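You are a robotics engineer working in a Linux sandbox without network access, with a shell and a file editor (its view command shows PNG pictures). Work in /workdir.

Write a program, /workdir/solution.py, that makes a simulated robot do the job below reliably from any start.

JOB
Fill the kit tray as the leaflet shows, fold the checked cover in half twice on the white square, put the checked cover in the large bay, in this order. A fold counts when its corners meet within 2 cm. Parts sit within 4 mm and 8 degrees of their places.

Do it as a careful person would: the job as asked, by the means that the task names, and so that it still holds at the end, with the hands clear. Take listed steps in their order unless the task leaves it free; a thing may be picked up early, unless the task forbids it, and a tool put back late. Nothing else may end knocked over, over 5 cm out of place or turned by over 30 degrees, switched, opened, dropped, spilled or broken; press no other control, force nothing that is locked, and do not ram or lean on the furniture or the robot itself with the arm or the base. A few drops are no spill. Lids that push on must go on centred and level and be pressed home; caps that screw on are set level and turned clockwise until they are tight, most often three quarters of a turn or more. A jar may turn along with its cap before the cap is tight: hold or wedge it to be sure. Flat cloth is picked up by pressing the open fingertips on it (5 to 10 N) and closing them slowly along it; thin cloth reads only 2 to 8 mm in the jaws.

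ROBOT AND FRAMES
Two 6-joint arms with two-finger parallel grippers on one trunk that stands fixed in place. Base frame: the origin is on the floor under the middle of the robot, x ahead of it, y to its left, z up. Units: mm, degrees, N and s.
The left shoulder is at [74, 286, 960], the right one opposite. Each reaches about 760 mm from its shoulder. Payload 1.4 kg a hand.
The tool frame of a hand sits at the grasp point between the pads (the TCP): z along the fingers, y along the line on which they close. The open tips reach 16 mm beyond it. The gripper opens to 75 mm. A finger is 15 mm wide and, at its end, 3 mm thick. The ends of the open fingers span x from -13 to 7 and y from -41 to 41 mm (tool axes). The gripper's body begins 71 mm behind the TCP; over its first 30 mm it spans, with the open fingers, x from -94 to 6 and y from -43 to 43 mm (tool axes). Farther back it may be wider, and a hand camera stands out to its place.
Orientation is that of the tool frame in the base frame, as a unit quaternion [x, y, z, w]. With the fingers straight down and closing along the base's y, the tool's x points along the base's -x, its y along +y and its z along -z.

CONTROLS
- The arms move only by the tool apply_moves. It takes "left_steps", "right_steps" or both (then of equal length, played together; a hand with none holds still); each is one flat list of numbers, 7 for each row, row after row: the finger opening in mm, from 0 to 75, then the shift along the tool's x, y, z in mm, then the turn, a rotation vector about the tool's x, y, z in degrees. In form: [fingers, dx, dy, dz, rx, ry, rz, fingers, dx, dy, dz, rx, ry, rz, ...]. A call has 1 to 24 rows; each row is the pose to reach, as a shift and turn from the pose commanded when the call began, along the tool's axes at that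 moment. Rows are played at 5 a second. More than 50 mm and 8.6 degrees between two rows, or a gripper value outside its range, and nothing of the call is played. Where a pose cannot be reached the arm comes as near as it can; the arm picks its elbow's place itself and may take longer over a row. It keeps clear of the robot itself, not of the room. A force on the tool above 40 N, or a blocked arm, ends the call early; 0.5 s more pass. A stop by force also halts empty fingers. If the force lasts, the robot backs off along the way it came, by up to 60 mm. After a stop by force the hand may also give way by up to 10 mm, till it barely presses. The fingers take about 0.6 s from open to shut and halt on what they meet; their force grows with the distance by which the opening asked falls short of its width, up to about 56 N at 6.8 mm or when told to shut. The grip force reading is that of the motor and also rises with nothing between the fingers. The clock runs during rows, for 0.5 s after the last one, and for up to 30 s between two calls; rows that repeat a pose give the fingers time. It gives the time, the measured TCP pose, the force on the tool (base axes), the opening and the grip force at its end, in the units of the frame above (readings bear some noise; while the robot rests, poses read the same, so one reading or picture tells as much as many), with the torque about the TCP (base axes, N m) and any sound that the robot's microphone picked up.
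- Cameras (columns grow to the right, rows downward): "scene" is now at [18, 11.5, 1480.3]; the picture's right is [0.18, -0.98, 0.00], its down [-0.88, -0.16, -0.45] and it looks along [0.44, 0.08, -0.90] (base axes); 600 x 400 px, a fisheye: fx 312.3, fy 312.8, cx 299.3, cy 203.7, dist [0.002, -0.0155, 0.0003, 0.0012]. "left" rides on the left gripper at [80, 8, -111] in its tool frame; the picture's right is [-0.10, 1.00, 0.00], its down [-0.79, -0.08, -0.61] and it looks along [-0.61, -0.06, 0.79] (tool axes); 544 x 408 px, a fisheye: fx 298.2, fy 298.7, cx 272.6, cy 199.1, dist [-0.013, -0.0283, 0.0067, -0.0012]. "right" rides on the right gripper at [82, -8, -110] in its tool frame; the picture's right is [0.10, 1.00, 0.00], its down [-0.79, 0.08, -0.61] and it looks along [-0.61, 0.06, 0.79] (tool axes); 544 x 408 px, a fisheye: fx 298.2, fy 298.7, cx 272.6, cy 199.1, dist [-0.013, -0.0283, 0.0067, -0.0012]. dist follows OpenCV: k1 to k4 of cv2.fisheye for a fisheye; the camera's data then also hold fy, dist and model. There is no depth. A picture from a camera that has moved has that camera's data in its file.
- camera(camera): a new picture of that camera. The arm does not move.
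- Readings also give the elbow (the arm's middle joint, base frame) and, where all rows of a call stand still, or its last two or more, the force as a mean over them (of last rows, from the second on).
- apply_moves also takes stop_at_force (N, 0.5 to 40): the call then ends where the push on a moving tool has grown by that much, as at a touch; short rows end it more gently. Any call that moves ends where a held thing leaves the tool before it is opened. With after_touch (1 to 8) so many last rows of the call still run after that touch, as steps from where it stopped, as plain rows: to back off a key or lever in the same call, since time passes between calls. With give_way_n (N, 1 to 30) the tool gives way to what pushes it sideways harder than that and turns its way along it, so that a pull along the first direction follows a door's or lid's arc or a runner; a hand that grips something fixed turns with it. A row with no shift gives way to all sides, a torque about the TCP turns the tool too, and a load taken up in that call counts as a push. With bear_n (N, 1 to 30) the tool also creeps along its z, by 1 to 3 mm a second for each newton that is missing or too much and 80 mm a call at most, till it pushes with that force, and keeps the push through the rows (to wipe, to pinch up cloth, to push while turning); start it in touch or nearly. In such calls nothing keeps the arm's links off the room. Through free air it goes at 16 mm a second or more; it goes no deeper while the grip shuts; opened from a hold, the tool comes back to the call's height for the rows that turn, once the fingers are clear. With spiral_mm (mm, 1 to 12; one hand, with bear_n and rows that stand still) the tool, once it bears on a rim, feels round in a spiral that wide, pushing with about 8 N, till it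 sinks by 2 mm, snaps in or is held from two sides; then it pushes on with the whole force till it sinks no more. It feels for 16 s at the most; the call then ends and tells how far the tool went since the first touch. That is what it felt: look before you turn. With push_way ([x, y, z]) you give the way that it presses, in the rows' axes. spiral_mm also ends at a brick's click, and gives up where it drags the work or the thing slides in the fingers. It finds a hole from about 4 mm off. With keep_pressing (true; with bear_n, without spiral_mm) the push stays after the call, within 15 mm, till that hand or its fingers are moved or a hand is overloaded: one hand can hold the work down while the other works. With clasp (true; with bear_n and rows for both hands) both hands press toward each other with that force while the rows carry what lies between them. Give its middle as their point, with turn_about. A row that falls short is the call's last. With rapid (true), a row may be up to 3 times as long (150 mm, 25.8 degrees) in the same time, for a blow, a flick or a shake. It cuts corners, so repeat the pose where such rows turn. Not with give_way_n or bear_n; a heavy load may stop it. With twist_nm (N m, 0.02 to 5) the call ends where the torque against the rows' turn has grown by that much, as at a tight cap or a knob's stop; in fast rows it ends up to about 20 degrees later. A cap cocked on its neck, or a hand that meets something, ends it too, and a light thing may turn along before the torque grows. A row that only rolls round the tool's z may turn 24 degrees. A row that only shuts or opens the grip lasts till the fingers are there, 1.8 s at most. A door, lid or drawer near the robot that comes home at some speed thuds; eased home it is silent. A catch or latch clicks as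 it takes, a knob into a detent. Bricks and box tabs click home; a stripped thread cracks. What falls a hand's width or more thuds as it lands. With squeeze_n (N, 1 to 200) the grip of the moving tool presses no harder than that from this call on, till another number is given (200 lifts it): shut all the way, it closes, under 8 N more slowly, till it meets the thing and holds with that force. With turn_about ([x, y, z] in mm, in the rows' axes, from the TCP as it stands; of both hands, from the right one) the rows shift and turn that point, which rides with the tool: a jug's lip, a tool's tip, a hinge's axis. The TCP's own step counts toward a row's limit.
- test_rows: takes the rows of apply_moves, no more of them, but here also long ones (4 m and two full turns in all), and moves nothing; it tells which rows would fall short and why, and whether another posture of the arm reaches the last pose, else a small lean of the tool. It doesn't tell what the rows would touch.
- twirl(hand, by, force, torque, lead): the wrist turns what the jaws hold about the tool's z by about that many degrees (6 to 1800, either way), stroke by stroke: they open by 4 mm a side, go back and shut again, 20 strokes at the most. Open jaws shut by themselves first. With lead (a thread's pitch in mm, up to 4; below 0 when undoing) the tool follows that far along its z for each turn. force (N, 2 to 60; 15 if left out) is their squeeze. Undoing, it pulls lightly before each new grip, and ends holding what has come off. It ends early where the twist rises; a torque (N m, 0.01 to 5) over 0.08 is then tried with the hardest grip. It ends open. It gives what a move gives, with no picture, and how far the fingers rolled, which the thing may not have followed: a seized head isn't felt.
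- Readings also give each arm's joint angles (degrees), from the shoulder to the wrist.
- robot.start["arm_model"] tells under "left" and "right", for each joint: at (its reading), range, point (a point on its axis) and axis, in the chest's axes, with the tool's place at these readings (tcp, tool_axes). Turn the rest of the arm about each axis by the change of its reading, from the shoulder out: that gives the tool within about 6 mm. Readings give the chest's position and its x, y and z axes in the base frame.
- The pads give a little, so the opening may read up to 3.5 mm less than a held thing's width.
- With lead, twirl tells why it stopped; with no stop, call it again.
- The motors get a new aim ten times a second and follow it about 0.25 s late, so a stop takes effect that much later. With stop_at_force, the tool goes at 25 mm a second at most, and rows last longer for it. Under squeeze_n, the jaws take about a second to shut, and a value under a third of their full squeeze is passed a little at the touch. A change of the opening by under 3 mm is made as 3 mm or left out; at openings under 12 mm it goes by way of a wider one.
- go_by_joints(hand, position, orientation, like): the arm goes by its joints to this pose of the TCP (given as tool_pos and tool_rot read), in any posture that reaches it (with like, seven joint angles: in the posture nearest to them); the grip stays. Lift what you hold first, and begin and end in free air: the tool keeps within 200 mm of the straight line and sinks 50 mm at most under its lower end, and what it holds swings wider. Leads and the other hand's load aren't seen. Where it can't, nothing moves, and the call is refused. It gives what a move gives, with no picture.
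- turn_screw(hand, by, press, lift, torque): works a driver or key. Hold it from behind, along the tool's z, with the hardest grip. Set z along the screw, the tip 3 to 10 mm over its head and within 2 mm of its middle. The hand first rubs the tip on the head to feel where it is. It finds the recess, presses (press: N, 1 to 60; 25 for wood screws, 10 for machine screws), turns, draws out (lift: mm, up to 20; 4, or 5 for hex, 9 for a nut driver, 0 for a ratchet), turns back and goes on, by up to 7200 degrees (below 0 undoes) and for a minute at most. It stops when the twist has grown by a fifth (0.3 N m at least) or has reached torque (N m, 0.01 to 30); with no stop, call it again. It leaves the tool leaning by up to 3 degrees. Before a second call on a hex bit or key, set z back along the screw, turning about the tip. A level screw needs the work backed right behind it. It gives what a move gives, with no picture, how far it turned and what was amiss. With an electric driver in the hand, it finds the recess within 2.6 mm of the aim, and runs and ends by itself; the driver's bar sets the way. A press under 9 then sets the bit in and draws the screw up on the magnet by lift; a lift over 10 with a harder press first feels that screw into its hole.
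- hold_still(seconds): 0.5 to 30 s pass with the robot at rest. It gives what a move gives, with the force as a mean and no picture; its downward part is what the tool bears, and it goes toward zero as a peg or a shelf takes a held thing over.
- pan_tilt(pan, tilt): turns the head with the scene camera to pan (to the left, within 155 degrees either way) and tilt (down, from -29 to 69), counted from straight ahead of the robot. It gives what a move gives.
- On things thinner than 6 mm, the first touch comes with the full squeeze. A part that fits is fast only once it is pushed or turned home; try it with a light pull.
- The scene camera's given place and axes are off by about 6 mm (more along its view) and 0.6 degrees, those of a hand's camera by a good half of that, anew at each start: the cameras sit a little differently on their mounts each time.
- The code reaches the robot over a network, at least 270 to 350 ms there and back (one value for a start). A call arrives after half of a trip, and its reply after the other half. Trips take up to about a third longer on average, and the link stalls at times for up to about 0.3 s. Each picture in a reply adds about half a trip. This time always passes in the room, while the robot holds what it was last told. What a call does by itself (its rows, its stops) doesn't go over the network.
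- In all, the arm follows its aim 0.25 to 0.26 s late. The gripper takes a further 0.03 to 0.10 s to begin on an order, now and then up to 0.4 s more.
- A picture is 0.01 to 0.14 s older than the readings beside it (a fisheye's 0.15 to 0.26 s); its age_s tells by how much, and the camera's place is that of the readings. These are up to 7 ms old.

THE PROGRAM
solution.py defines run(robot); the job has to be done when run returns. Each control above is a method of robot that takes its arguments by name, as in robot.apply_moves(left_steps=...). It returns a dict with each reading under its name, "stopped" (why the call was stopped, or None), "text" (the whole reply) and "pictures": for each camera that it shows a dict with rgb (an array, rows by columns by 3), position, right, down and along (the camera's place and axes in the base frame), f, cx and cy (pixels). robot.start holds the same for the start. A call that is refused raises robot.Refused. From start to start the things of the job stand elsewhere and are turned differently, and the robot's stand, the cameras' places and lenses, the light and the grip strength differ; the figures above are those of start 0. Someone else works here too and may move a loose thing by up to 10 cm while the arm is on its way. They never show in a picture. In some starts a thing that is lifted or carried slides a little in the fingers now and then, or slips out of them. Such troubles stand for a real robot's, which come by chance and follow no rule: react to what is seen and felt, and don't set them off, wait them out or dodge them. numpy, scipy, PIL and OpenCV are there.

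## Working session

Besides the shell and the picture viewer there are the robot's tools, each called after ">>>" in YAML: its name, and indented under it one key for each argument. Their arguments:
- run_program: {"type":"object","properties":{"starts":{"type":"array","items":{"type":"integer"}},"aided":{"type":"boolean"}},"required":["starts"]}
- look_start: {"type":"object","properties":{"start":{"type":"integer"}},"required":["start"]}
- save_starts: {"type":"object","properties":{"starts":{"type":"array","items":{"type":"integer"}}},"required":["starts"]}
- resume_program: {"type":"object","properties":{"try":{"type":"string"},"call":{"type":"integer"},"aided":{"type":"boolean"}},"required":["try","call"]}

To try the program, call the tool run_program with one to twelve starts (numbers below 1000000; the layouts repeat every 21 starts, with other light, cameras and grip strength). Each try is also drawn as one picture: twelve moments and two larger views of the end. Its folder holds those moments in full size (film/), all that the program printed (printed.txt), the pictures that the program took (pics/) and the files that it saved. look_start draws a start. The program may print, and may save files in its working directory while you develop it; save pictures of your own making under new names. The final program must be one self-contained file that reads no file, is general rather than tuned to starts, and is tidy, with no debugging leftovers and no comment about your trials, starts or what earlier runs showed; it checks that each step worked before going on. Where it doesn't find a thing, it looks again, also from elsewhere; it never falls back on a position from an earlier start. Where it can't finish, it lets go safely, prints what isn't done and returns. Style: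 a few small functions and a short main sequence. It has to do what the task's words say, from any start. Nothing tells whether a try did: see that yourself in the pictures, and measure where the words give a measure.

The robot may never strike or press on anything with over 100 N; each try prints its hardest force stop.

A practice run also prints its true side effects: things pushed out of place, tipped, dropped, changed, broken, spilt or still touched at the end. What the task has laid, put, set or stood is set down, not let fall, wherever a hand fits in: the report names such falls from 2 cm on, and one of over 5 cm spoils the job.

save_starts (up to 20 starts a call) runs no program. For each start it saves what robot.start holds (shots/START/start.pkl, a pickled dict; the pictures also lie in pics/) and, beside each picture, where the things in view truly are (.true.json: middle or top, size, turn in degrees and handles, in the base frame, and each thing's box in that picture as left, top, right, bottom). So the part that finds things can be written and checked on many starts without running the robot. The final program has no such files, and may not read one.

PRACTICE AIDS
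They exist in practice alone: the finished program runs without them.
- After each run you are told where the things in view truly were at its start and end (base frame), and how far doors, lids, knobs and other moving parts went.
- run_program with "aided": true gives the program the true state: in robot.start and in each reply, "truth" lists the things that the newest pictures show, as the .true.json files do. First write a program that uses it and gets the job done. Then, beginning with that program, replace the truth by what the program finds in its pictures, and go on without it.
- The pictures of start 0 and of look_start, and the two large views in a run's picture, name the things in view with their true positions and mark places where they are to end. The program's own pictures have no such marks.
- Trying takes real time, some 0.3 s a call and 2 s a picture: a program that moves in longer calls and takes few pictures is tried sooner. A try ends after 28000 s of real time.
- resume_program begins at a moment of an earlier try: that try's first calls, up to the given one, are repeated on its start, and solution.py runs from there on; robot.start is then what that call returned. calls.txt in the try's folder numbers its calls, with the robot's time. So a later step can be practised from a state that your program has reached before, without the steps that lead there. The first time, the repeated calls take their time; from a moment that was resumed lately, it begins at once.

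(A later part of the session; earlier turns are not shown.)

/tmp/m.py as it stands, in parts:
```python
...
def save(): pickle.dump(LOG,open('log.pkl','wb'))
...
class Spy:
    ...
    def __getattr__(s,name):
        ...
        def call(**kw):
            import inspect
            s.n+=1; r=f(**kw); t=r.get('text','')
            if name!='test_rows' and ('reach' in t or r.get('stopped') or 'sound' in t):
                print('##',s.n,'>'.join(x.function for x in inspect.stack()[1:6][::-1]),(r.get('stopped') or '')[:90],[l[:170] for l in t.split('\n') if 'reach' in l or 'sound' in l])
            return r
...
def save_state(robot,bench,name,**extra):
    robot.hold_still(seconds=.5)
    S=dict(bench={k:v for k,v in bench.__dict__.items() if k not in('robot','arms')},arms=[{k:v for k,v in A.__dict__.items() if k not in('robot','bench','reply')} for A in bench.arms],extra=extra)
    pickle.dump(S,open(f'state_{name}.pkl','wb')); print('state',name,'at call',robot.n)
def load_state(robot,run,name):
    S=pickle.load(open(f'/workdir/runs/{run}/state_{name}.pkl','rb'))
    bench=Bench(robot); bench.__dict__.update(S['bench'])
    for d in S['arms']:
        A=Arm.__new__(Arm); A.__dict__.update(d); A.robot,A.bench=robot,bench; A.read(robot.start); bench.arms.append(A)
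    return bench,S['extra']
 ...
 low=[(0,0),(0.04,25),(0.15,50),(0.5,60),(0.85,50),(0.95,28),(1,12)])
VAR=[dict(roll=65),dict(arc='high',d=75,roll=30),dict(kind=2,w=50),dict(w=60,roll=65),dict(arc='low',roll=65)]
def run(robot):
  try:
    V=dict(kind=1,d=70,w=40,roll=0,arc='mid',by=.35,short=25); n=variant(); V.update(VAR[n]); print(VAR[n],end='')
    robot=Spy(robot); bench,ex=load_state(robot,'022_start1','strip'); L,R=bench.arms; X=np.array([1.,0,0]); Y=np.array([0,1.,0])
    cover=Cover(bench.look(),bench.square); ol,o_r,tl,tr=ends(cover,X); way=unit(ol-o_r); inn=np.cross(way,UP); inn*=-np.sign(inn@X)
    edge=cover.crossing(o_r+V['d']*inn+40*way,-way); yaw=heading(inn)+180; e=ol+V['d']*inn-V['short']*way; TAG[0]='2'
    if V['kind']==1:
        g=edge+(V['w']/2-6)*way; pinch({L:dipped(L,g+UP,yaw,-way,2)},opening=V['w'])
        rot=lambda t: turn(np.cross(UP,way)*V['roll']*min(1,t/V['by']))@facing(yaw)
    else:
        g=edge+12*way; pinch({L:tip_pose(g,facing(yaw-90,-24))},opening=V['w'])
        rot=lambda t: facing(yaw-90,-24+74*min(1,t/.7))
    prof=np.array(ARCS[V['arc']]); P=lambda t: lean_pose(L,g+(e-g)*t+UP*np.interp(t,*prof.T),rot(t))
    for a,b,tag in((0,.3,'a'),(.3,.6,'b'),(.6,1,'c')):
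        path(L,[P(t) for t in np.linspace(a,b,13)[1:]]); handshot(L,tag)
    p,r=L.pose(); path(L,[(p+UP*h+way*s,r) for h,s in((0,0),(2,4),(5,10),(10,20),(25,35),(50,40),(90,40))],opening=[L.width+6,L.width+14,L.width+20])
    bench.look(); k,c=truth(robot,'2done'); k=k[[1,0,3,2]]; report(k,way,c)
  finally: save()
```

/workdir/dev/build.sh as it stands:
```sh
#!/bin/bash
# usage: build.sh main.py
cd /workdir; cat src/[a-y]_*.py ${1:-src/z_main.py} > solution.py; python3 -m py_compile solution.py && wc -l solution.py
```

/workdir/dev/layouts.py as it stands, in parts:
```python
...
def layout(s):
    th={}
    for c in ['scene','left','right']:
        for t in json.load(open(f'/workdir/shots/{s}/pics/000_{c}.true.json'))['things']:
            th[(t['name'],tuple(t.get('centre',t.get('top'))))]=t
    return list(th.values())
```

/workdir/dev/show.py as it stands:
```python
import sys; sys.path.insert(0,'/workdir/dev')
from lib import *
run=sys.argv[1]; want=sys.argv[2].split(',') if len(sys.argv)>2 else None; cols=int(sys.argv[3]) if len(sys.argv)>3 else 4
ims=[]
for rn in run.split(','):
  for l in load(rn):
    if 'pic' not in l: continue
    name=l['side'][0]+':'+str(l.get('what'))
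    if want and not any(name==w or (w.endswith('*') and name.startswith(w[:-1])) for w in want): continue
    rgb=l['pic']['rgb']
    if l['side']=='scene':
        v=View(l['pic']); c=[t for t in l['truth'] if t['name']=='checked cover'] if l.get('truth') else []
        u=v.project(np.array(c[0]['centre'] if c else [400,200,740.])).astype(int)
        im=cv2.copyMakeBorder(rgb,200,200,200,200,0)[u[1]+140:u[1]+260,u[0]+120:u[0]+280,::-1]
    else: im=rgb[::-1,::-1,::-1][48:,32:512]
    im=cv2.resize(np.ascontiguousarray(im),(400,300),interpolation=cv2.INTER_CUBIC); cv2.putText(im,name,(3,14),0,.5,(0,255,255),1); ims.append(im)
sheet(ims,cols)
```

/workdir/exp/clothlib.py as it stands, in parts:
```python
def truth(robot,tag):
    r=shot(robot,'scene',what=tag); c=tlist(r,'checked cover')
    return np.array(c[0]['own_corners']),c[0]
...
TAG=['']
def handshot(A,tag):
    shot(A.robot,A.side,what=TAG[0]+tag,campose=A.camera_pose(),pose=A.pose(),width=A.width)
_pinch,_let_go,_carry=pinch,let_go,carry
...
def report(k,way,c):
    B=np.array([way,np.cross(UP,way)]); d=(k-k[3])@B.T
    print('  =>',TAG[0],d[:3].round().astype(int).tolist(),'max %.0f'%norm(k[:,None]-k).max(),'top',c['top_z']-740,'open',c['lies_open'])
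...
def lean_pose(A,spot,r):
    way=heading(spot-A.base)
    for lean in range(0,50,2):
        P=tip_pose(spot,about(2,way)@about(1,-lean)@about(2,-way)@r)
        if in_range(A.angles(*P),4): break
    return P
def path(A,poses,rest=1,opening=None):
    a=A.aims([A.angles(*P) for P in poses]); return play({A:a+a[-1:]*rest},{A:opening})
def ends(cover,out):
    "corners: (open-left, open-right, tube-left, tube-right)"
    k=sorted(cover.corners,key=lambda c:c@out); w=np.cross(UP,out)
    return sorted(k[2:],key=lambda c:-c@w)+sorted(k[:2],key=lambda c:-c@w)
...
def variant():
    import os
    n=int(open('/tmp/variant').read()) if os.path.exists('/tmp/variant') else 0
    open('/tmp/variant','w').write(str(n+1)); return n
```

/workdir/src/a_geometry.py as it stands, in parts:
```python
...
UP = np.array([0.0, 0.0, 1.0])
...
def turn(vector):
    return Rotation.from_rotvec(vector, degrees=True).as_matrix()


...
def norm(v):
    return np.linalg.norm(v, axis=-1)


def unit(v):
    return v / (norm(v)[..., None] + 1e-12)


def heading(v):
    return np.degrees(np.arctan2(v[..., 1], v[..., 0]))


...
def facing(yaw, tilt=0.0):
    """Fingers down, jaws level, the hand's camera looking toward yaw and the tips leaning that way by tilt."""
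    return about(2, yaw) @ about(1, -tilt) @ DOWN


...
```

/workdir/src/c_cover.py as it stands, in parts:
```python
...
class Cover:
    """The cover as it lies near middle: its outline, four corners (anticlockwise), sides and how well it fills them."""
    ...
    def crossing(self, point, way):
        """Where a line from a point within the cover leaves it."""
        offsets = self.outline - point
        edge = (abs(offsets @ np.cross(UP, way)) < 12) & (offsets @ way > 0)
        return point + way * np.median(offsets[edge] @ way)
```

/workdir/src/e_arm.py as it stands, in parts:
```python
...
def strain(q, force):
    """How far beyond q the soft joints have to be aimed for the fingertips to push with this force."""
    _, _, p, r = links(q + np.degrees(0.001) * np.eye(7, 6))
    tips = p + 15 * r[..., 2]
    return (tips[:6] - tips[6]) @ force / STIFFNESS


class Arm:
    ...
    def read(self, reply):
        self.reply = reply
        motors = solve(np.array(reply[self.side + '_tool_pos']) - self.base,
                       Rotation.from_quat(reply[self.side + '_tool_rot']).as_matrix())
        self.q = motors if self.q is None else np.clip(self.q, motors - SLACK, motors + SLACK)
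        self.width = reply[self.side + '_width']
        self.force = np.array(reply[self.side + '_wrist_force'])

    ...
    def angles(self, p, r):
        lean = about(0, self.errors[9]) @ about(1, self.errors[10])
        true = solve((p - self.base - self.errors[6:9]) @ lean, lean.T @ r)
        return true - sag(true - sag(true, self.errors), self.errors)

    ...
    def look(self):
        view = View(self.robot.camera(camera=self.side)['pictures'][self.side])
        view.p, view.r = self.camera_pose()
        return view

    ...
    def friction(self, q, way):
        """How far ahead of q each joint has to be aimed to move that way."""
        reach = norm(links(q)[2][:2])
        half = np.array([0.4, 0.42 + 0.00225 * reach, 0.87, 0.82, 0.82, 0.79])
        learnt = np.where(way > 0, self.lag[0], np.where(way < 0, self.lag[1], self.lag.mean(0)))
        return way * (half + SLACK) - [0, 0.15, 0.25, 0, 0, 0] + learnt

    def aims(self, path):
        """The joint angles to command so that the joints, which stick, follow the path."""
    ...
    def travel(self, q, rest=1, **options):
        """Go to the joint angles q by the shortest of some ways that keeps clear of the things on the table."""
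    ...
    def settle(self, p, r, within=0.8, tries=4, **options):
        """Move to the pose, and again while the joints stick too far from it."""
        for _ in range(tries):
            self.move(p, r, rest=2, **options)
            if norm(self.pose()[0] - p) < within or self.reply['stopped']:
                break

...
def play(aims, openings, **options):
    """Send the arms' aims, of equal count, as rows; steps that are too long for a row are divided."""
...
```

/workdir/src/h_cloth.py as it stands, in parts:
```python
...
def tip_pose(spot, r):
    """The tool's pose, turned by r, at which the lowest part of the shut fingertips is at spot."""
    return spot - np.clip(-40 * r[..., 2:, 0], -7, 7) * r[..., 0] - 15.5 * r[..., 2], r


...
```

View /workdir/m.png

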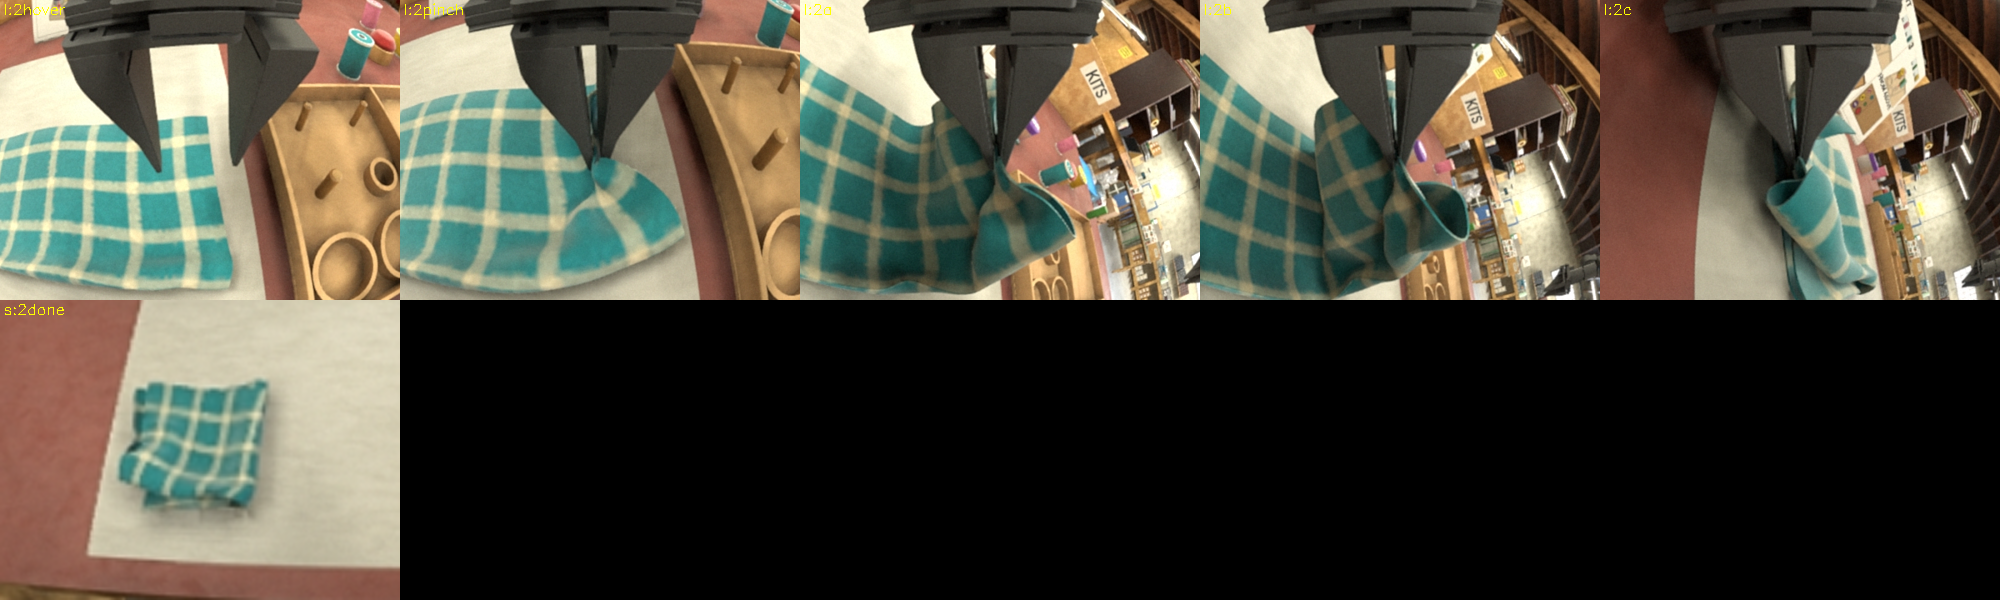

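View /workdir/runs/026_start1/film.png

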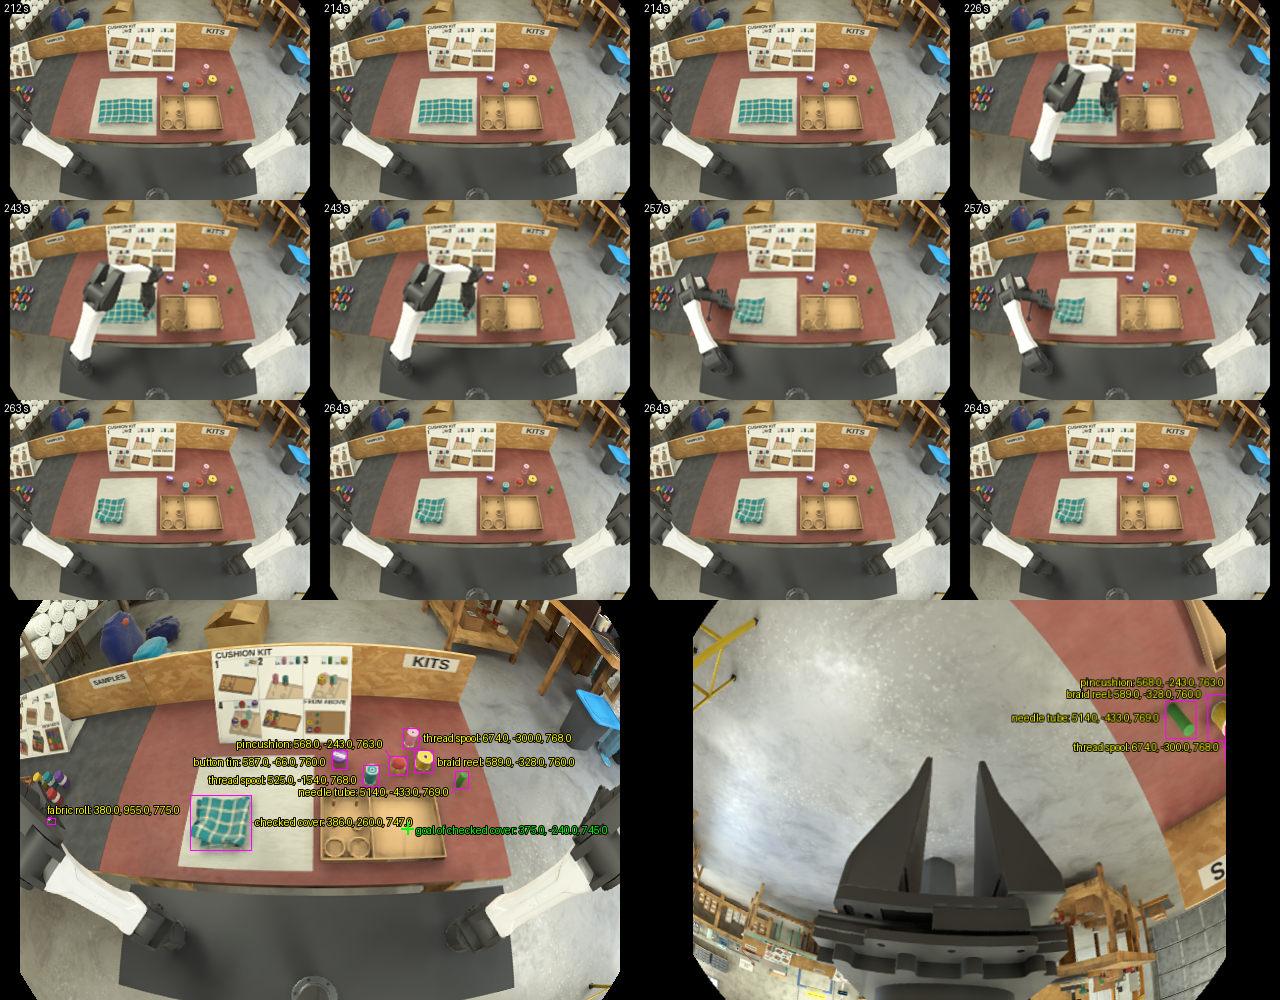

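```bash
cd /workdir; cat >> exp/clothlib.py <<'EOF'
def stack(k,way,c=None):
    "corners relative to the bottom static one: top static, inner moved, outer moved; (along way, outward)"
    B=np.array([way,np.cross(way,UP)]); d=(k[[3,2,1]]-k[0])@B.T
    return '%s max %.0f'%(d.round().astype(int).tolist(),norm(k[:,None]-k).max())+(' top %d open %.2f'%(c['top_z']-740,c['lies_open']) if c else '')
EOF
python3 - <<'EOF'
s=open('/workdir/exp/g2.py').read()
s=s.replace("VAR=[dict(roll=65),dict(arc='high',d=75,roll=30),dict(kind=2,w=50),dict(w=60,roll=65),dict(arc='low',roll=65)]",
"VAR=[dict(roll=65,short=38),dict(arc='high',d=70,roll=40,short=38),dict(kind=2,w=50,short=30),dict(w=28,roll=65,short=32),dict(arc='low',roll=65,short=38),dict(d=50,roll=65,short=38)]")
s=s.replace("cover=Cover(bench.look(),bench.square); ol","k0,c=truth(robot,'before'); cover=Cover(bench.look(),bench.square); ol")
s=s.replace("k=k[[1,0,3,2]]; report(k,way,c)","print('\\n=>',stack(k,way,c),'was',(k0[3]-k0[0])[:2].round(),(k0[2]-k0[1])[:2].round(),'moved',(k[0]-k0[0])[:2].round()); save_state(robot,bench,'folded',way=way)")
open('/workdir/exp/g2.py','w').write(s)
s=open('/workdir/exp/common.py').read()
s=s.replace("if name!='test_rows' and ('reach' in t or r.get('stopped') or 'sound' in t):","if name!='test_rows' and ('reach' in t or (r.get('stopped') and 'held thing' not in r['stopped']) or 'sound' in t):")
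s=s.replace("[l[:170] for l in","[l[-110:] for l in")
open('/workdir/exp/common.py','w').write(s)
EOF
cat > dev/x.sh <<'EOF'
#!/bin/bash
cd /workdir; cat exp/common.py exp/clothlib.py exp/$1.py > /tmp/m.py; dev/build.sh /tmp/m.py; echo ${2:-0} > /tmp/variant
EOF
chmod +x dev/x.sh; dev/x.sh g2; python3 - <<'EOF'
import sys; sys.path.insert(0,'/workdir/dev')
from lib import *
from layouts import layout
for s in range(20):
    k=np.array([t for t in layout(s) if t['name']=='checked cover'][0]['own_corners'])
    a=unit(k[3]-k[0]+k[2]-k[1]); b=unit(k[0]-k[1]+k[3]-k[2])
    print(s,'%.0f'%heading(a),'shear %.1f'%(300*a@b),norm(k-np.roll(k,1,0)).round(),end=' | ')
EOF
```

```text
1112 solution.py
0 -14 shear -6.4 [303. 302. 304. 303.] | 1 2 shear -5.5 [303. 302. 304. 302.] | 2 -10 shear -6.3 [304. 302. 304. 303.] | 3 23 shear -5.5 [304. 302. 303. 303.] | 4 8 shear -5.2 [304. 302. 304. 302.] | 5 14 shear -5.9 [303. 302. 304. 302.] | 6 -3 shear -5.9 [304. 302. 303. 303.] | 7 -4 shear -5.9 [304. 301. 303. 302.] | 8 10 shear -5.2 [303. 302. 303. 302.] | 9 3 shear -5.5 [304. 302. 304. 303.] | 10 7 shear -6.2 [304. 301. 303. 303.] | 11 7 shear -5.3 [304. 303. 302. 299.] | 12 -16 shear -6.3 [303. 302. 304. 303.] | 13 16 shear -5.6 [303. 302. 304. 303.] | 14 2 shear -5.5 [303. 302. 304. 302.] | 15 -12 shear -5.4 [304. 302. 303. 303.] | 16 11 shear -5.3 [303. 302. 304. 303.] | 17 -1 shear -5.9 [304. 302. 304. 302.] | 18 17 shear -6.2 [304. 301. 303. 302.] | 19 -8 shear -5.9 [303. 302. 303. 302.] | 
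```

>>> resume_program:
  try: "022_start1"
  call: 85
  aided: true

```text
start 1: the program ran to its end; ended at 256 s after 22 calls; force stops 0; side effects: none; picture: runs/027_start1/film.png
truly, at the start (base frame, mm): thread spool middle [525.0, -154.0, 768.0], turned -146.0 degrees; thread spool middle [674.0, -300.0, 768.0], turned -95.0 degrees; braid reel middle [589.0, -328.0, 760.0], turned -99.0 degrees; needle tube middle [514.0, -433.0, 769.0], turned -73.0 degrees; button tin middle [587.0, -66.0, 760.0], turned 68.0 degrees; pincushion middle [568.0, -243.0, 763.0], turned 92.0 degrees; checked cover middle [466.0, 197.0, 741.0], its own corners [[303.0, 347.0, 741.0], [316.0, 45.0, 742.0], [620.0, 53.0, 741.0], [606.0, 355.0, 741.0]], 100% lying open; white square top [435.0, 190.0, 740.0], turned -90.0 degrees; large bay top [375.0, -240.0, 745.0], turned -90.0 degrees; kit tray middle [375.0, -175.0, 758.0], turned -90.0 degrees
truly, at the end (base frame, mm): thread spool middle [525.0, -154.0, 768.0], turned -146.0 degrees; thread spool middle [674.0, -300.0, 768.0], turned -95.0 degrees; braid reel middle [589.0, -328.0, 760.0], turned -99.0 degrees; needle tube middle [514.0, -433.0, 769.0], turned -73.0 degrees; button tin middle [587.0, -66.0, 760.0], turned 68.0 degrees; pincushion middle [568.0, -243.0, 763.0], turned 92.0 degrees; checked cover middle [395.0, 239.0, 748.0], its own corners [[458.0, 333.0, 742.0], [492.0, 185.0, 744.0], [448.0, 335.0, 758.0], [458.0, 326.0, 743.0]], 32% lying open; white square top [435.0, 190.0, 740.0], turned -90.0 degrees; large bay top [375.0, -240.0, 745.0], turned -90.0 degrees
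{'roll': 65, 'short': 38}  pinch [(2.2, [-2, 4, 1])] ## 17 _run_code><module>>run>path>play  ['far as the arm can: row 6 (row 6: joint 4 at its end (1 is at the shoulder); short by 18.0 mm and 0.0 degrees)']

=> [[-7, 0], [2, -10], [-149, 30]] max 157 top 39 open 0.32 was [-1. -5.] [-1. -5.] moved [ 5. -8.]
state folded at call 22
```

```bash
cd /workdir; python3 dev/show.py 027_start1,026_start1 'l:2hover,l:2pinch,l:2a,s:2done' 4
```

```text
(no output)
```

View /workdir/m.png

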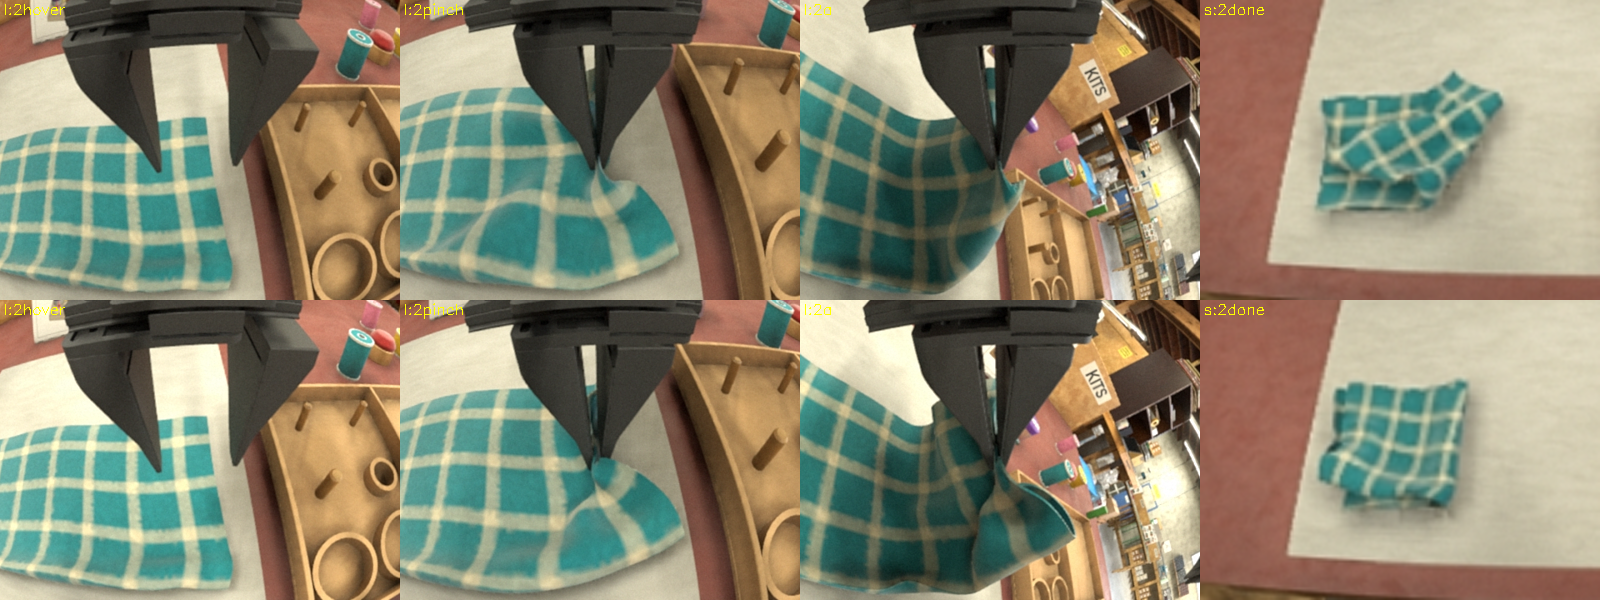

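```bash
cd /workdir; cat >> exp/clothlib.py <<'EOF'
def scoop(A,edge,inward,r0,w=44,gap=6,pin=1.0,h=3.5,top=25,force=7.0):
    def pose(width):
        r=turn(np.cross(inward,UP)*min(top,np.degrees(np.arctan(h/(width+3)))))@r0
        outer=edge+inward*(-gap+(w-width)*(0.5+0.5*pin)); y=r[:,1]*np.sign(r[:,1]@inward)
        return tip_pose(outer,r)[0]+y*width/2,r
    p,r=pose(w); A.travel(A.angles(p+50*UP,r),opening=w); _carry({A:(p+12*UP,r)},15); A.settle(p+6*UP,r,1.5,2)
    qs=[A.angles(p+z*UP,r) for z in(3,1,0)]; rows=A.aims(qs); push=strain(qs[-1],-force*UP)
    play({A:rows+[rows[-1]+s*push for s in(.5,1,1)]},{}); z0=(A.pose()[0]-p)
    for _ in range(5):
        ws=np.maximum(0,np.arange(min(A.width,w)-4,-12,-4)); base=A.friction(qs[-1],A.way)
        rows=[A.angles(*pose(x)) for x in ws]; way=np.sign(A.angles(*pose(0))-qs[-1])*(abs(A.angles(*pose(0))-qs[-1])>1.0)
        fr=A.friction(qs[-1],np.where(way!=0,way,A.way))
        if not play({A:[q+fr+push for q in rows]},{A:ws})['stopped']: break
    P=A.pose(); print(' scoop w %.1f'%A.width,z0.round().astype(int).tolist(),(P[0]-pose(0)[0]).round().astype(int).tolist(),'lean %.0f'%np.degrees(np.arcsin(P[1][:,2]@inward)),end='')
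    handshot(A,'pinch'); return edge+inward*(-gap+w*(0.5+0.5*pin))
EOF
cat > exp/g3.py <<'EOF'
VAR=[[dict(),dict(pin=0,w=60),dict(top=12),dict(w=32),dict()],
     [dict(pin=0,w=60,top=6),dict(top=6),dict(pin=.5,w=50),dict(top=35,h=5),dict(pin=0,w=60)]]
def run(robot):
  try:
    robot=Spy(robot); bench,ex=load_state(robot,'022_start1','strip'); L,R=bench.arms; X=np.array([1.,0,0])
    for i,V in enumerate(VAR[variant()]):
        cover=Cover(bench.look(),bench.square); k0,c=truth(robot,'%dbefore'%i); ol,o_r,tl,tr=ends(cover,X); way=unit(ol-o_r); inn=np.cross(way,UP); inn*=-np.sign(inn@X)
        edge=cover.crossing(o_r+60*inn+40*way,-way); yaw=heading(inn)+180; TAG[0]=str(i); print(V,(k0[2]-k0[1]).round().astype(int).tolist(),end='')
        g=scoop(L,edge,way,facing(yaw),**V); r=L.pose()[1]
        up=[lean_pose(L,g+UP*z+way*s,r) for s,z in((0,5),(1,15),(3,30),(10,50),(20,70),(35,90),(55,110))]
        path(L,up); handshot(L,'lift'); k,c=truth(robot,'x'); print(' lifted',(k[[1,2]]-k0[[1,2]]).round().astype(int).tolist(),L.width)
        path(L,up[-2::-1]); p,r=L.pose(); path(L,[(p+UP*h-way*s,r) for h,s in((0,0),(0,8),(2,16),(8,25),(25,30),(60,30),(90,30))],opening=[L.width+8,L.width+20,L.width+36,L.width+44])
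  finally: save()
EOF
dev/x.sh g3
```

```text
1118 solution.py
```

>>> resume_program:
  try: "022_start1"
  call: 85
  aided: true

```text
start 1: the program ran to its end; ended at 379 s after 84 calls; force stops 0; side effects: none; picture: runs/028_start1/film.png
truly, at the start (base frame, mm): thread spool middle [525.0, -154.0, 768.0], turned -146.0 degrees; thread spool middle [674.0, -300.0, 768.0], turned -95.0 degrees; braid reel middle [589.0, -328.0, 760.0], turned -99.0 degrees; needle tube middle [514.0, -433.0, 769.0], turned -73.0 degrees; button tin middle [587.0, -66.0, 760.0], turned 68.0 degrees; pincushion middle [568.0, -243.0, 763.0], turned 92.0 degrees; checked cover middle [466.0, 197.0, 741.0], its own corners [[303.0, 347.0, 741.0], [316.0, 45.0, 742.0], [620.0, 53.0, 741.0], [606.0, 355.0, 741.0]], 100% lying open; white square top [435.0, 190.0, 740.0], turned -90.0 degrees; large bay top [375.0, -240.0, 745.0], turned -90.0 degrees; kit tray middle [375.0, -175.0, 758.0], turned -90.0 degrees
truly, at the end (base frame, mm): thread spool middle [525.0, -154.0, 768.0], turned -146.0 degrees; thread spool middle [674.0, -300.0, 768.0], turned -95.0 degrees; braid reel middle [589.0, -328.0, 760.0], turned -99.0 degrees; needle tube middle [514.0, -433.0, 769.0], turned -73.0 degrees; button tin middle [587.0, -66.0, 760.0], turned 68.0 degrees; pincushion middle [568.0, -243.0, 763.0], turned 92.0 degrees; checked cover middle [430.0, 167.0, 744.0], its own corners [[465.0, 332.0, 742.0], [508.0, 42.0, 741.0], [525.0, 60.0, 741.0], [467.0, 324.0, 743.0]], 49% lying open; white square top [435.0, 190.0, 740.0], turned -90.0 degrees; large bay top [374.0, -246.0, 745.0], turned -90.0 degrees; kit tray middle [375.0, -181.0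, 758.0], turned -90.0 degrees; leaflet middle [767.0, 108.0, 873.0], turned -91.0 degrees
{} [-1, -5, 1] scoop w 2.6 [1, -2, 0] [1, -7, 2] lean 24 lifted [[-12, 2, 0], [-10, 72, 105]] 2.6
## 14 _run_code><module>>run>path>play  ['far as the arm can: row 5 (row 5: joint 4 at its end (1 is at the shoulder); short by 10.0 mm and 0.0 degrees)']
{'pin': 0, 'w': 60} [12, 58, 1] scoop w 3.7 [-2, -1, 0] [5, -6, 3] lean 24 lifted [[-29, 34, 93], [-10, 3, 87]] 3.7
## 31 _run_code><module>>run>path>play  [' far as the arm can: row 4 (row 4: joint 4 at its end (1 is at the shoulder); short by 8.0 mm and 0.0 degrees)']
{'top': 12} [4, 59, 0] scoop w 3.7 [-1, -1, 0] [5, -15, 1] lean 9 lifted [[-37, 45, 87], [-8, 18, 83]] 3.7
{'w': 32} [7, 52, 2] scoop w 3.3 [1, -1, 0] [4, -12, 1] lean 20 lifted [[-31, 49, 99], [-8, 21, 95]] 3.3
## 65 _run_code><module>>run>path>play  ['far as the arm can: row 6 (row 6: joint 4 at its end (1 is at the shoulder); short by 34.0 mm and 0.0 degrees)']
{} [13, 33, 0]## 76 _run_code><module>>run>scoop>play  ['r as the arm can: row 10 (row 10: joint 4 at its end (1 is at the shoulder); short by 19.0 mm and 8.0 degrees)']
 scoop w 4.1 [-1, 0, 1] [2, -5, 3] lean 14 lifted [[-23, 101, 87], [-30, 75, 98]] 2.6
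## 83 _run_code><module>>run>path>play  ['far as the arm can: row 6 (row 6: joint 4 at its end (1 is at the shoulder); short by 12.0 mm and 0.0 degrees)']
```

```bash
cd /workdir; python3 dev/show.py 028_start1 'l:0pinch,l:0lift,s:1before,l:1pinch,l:1lift,s:2before' 3
```

```text
(no output)
```

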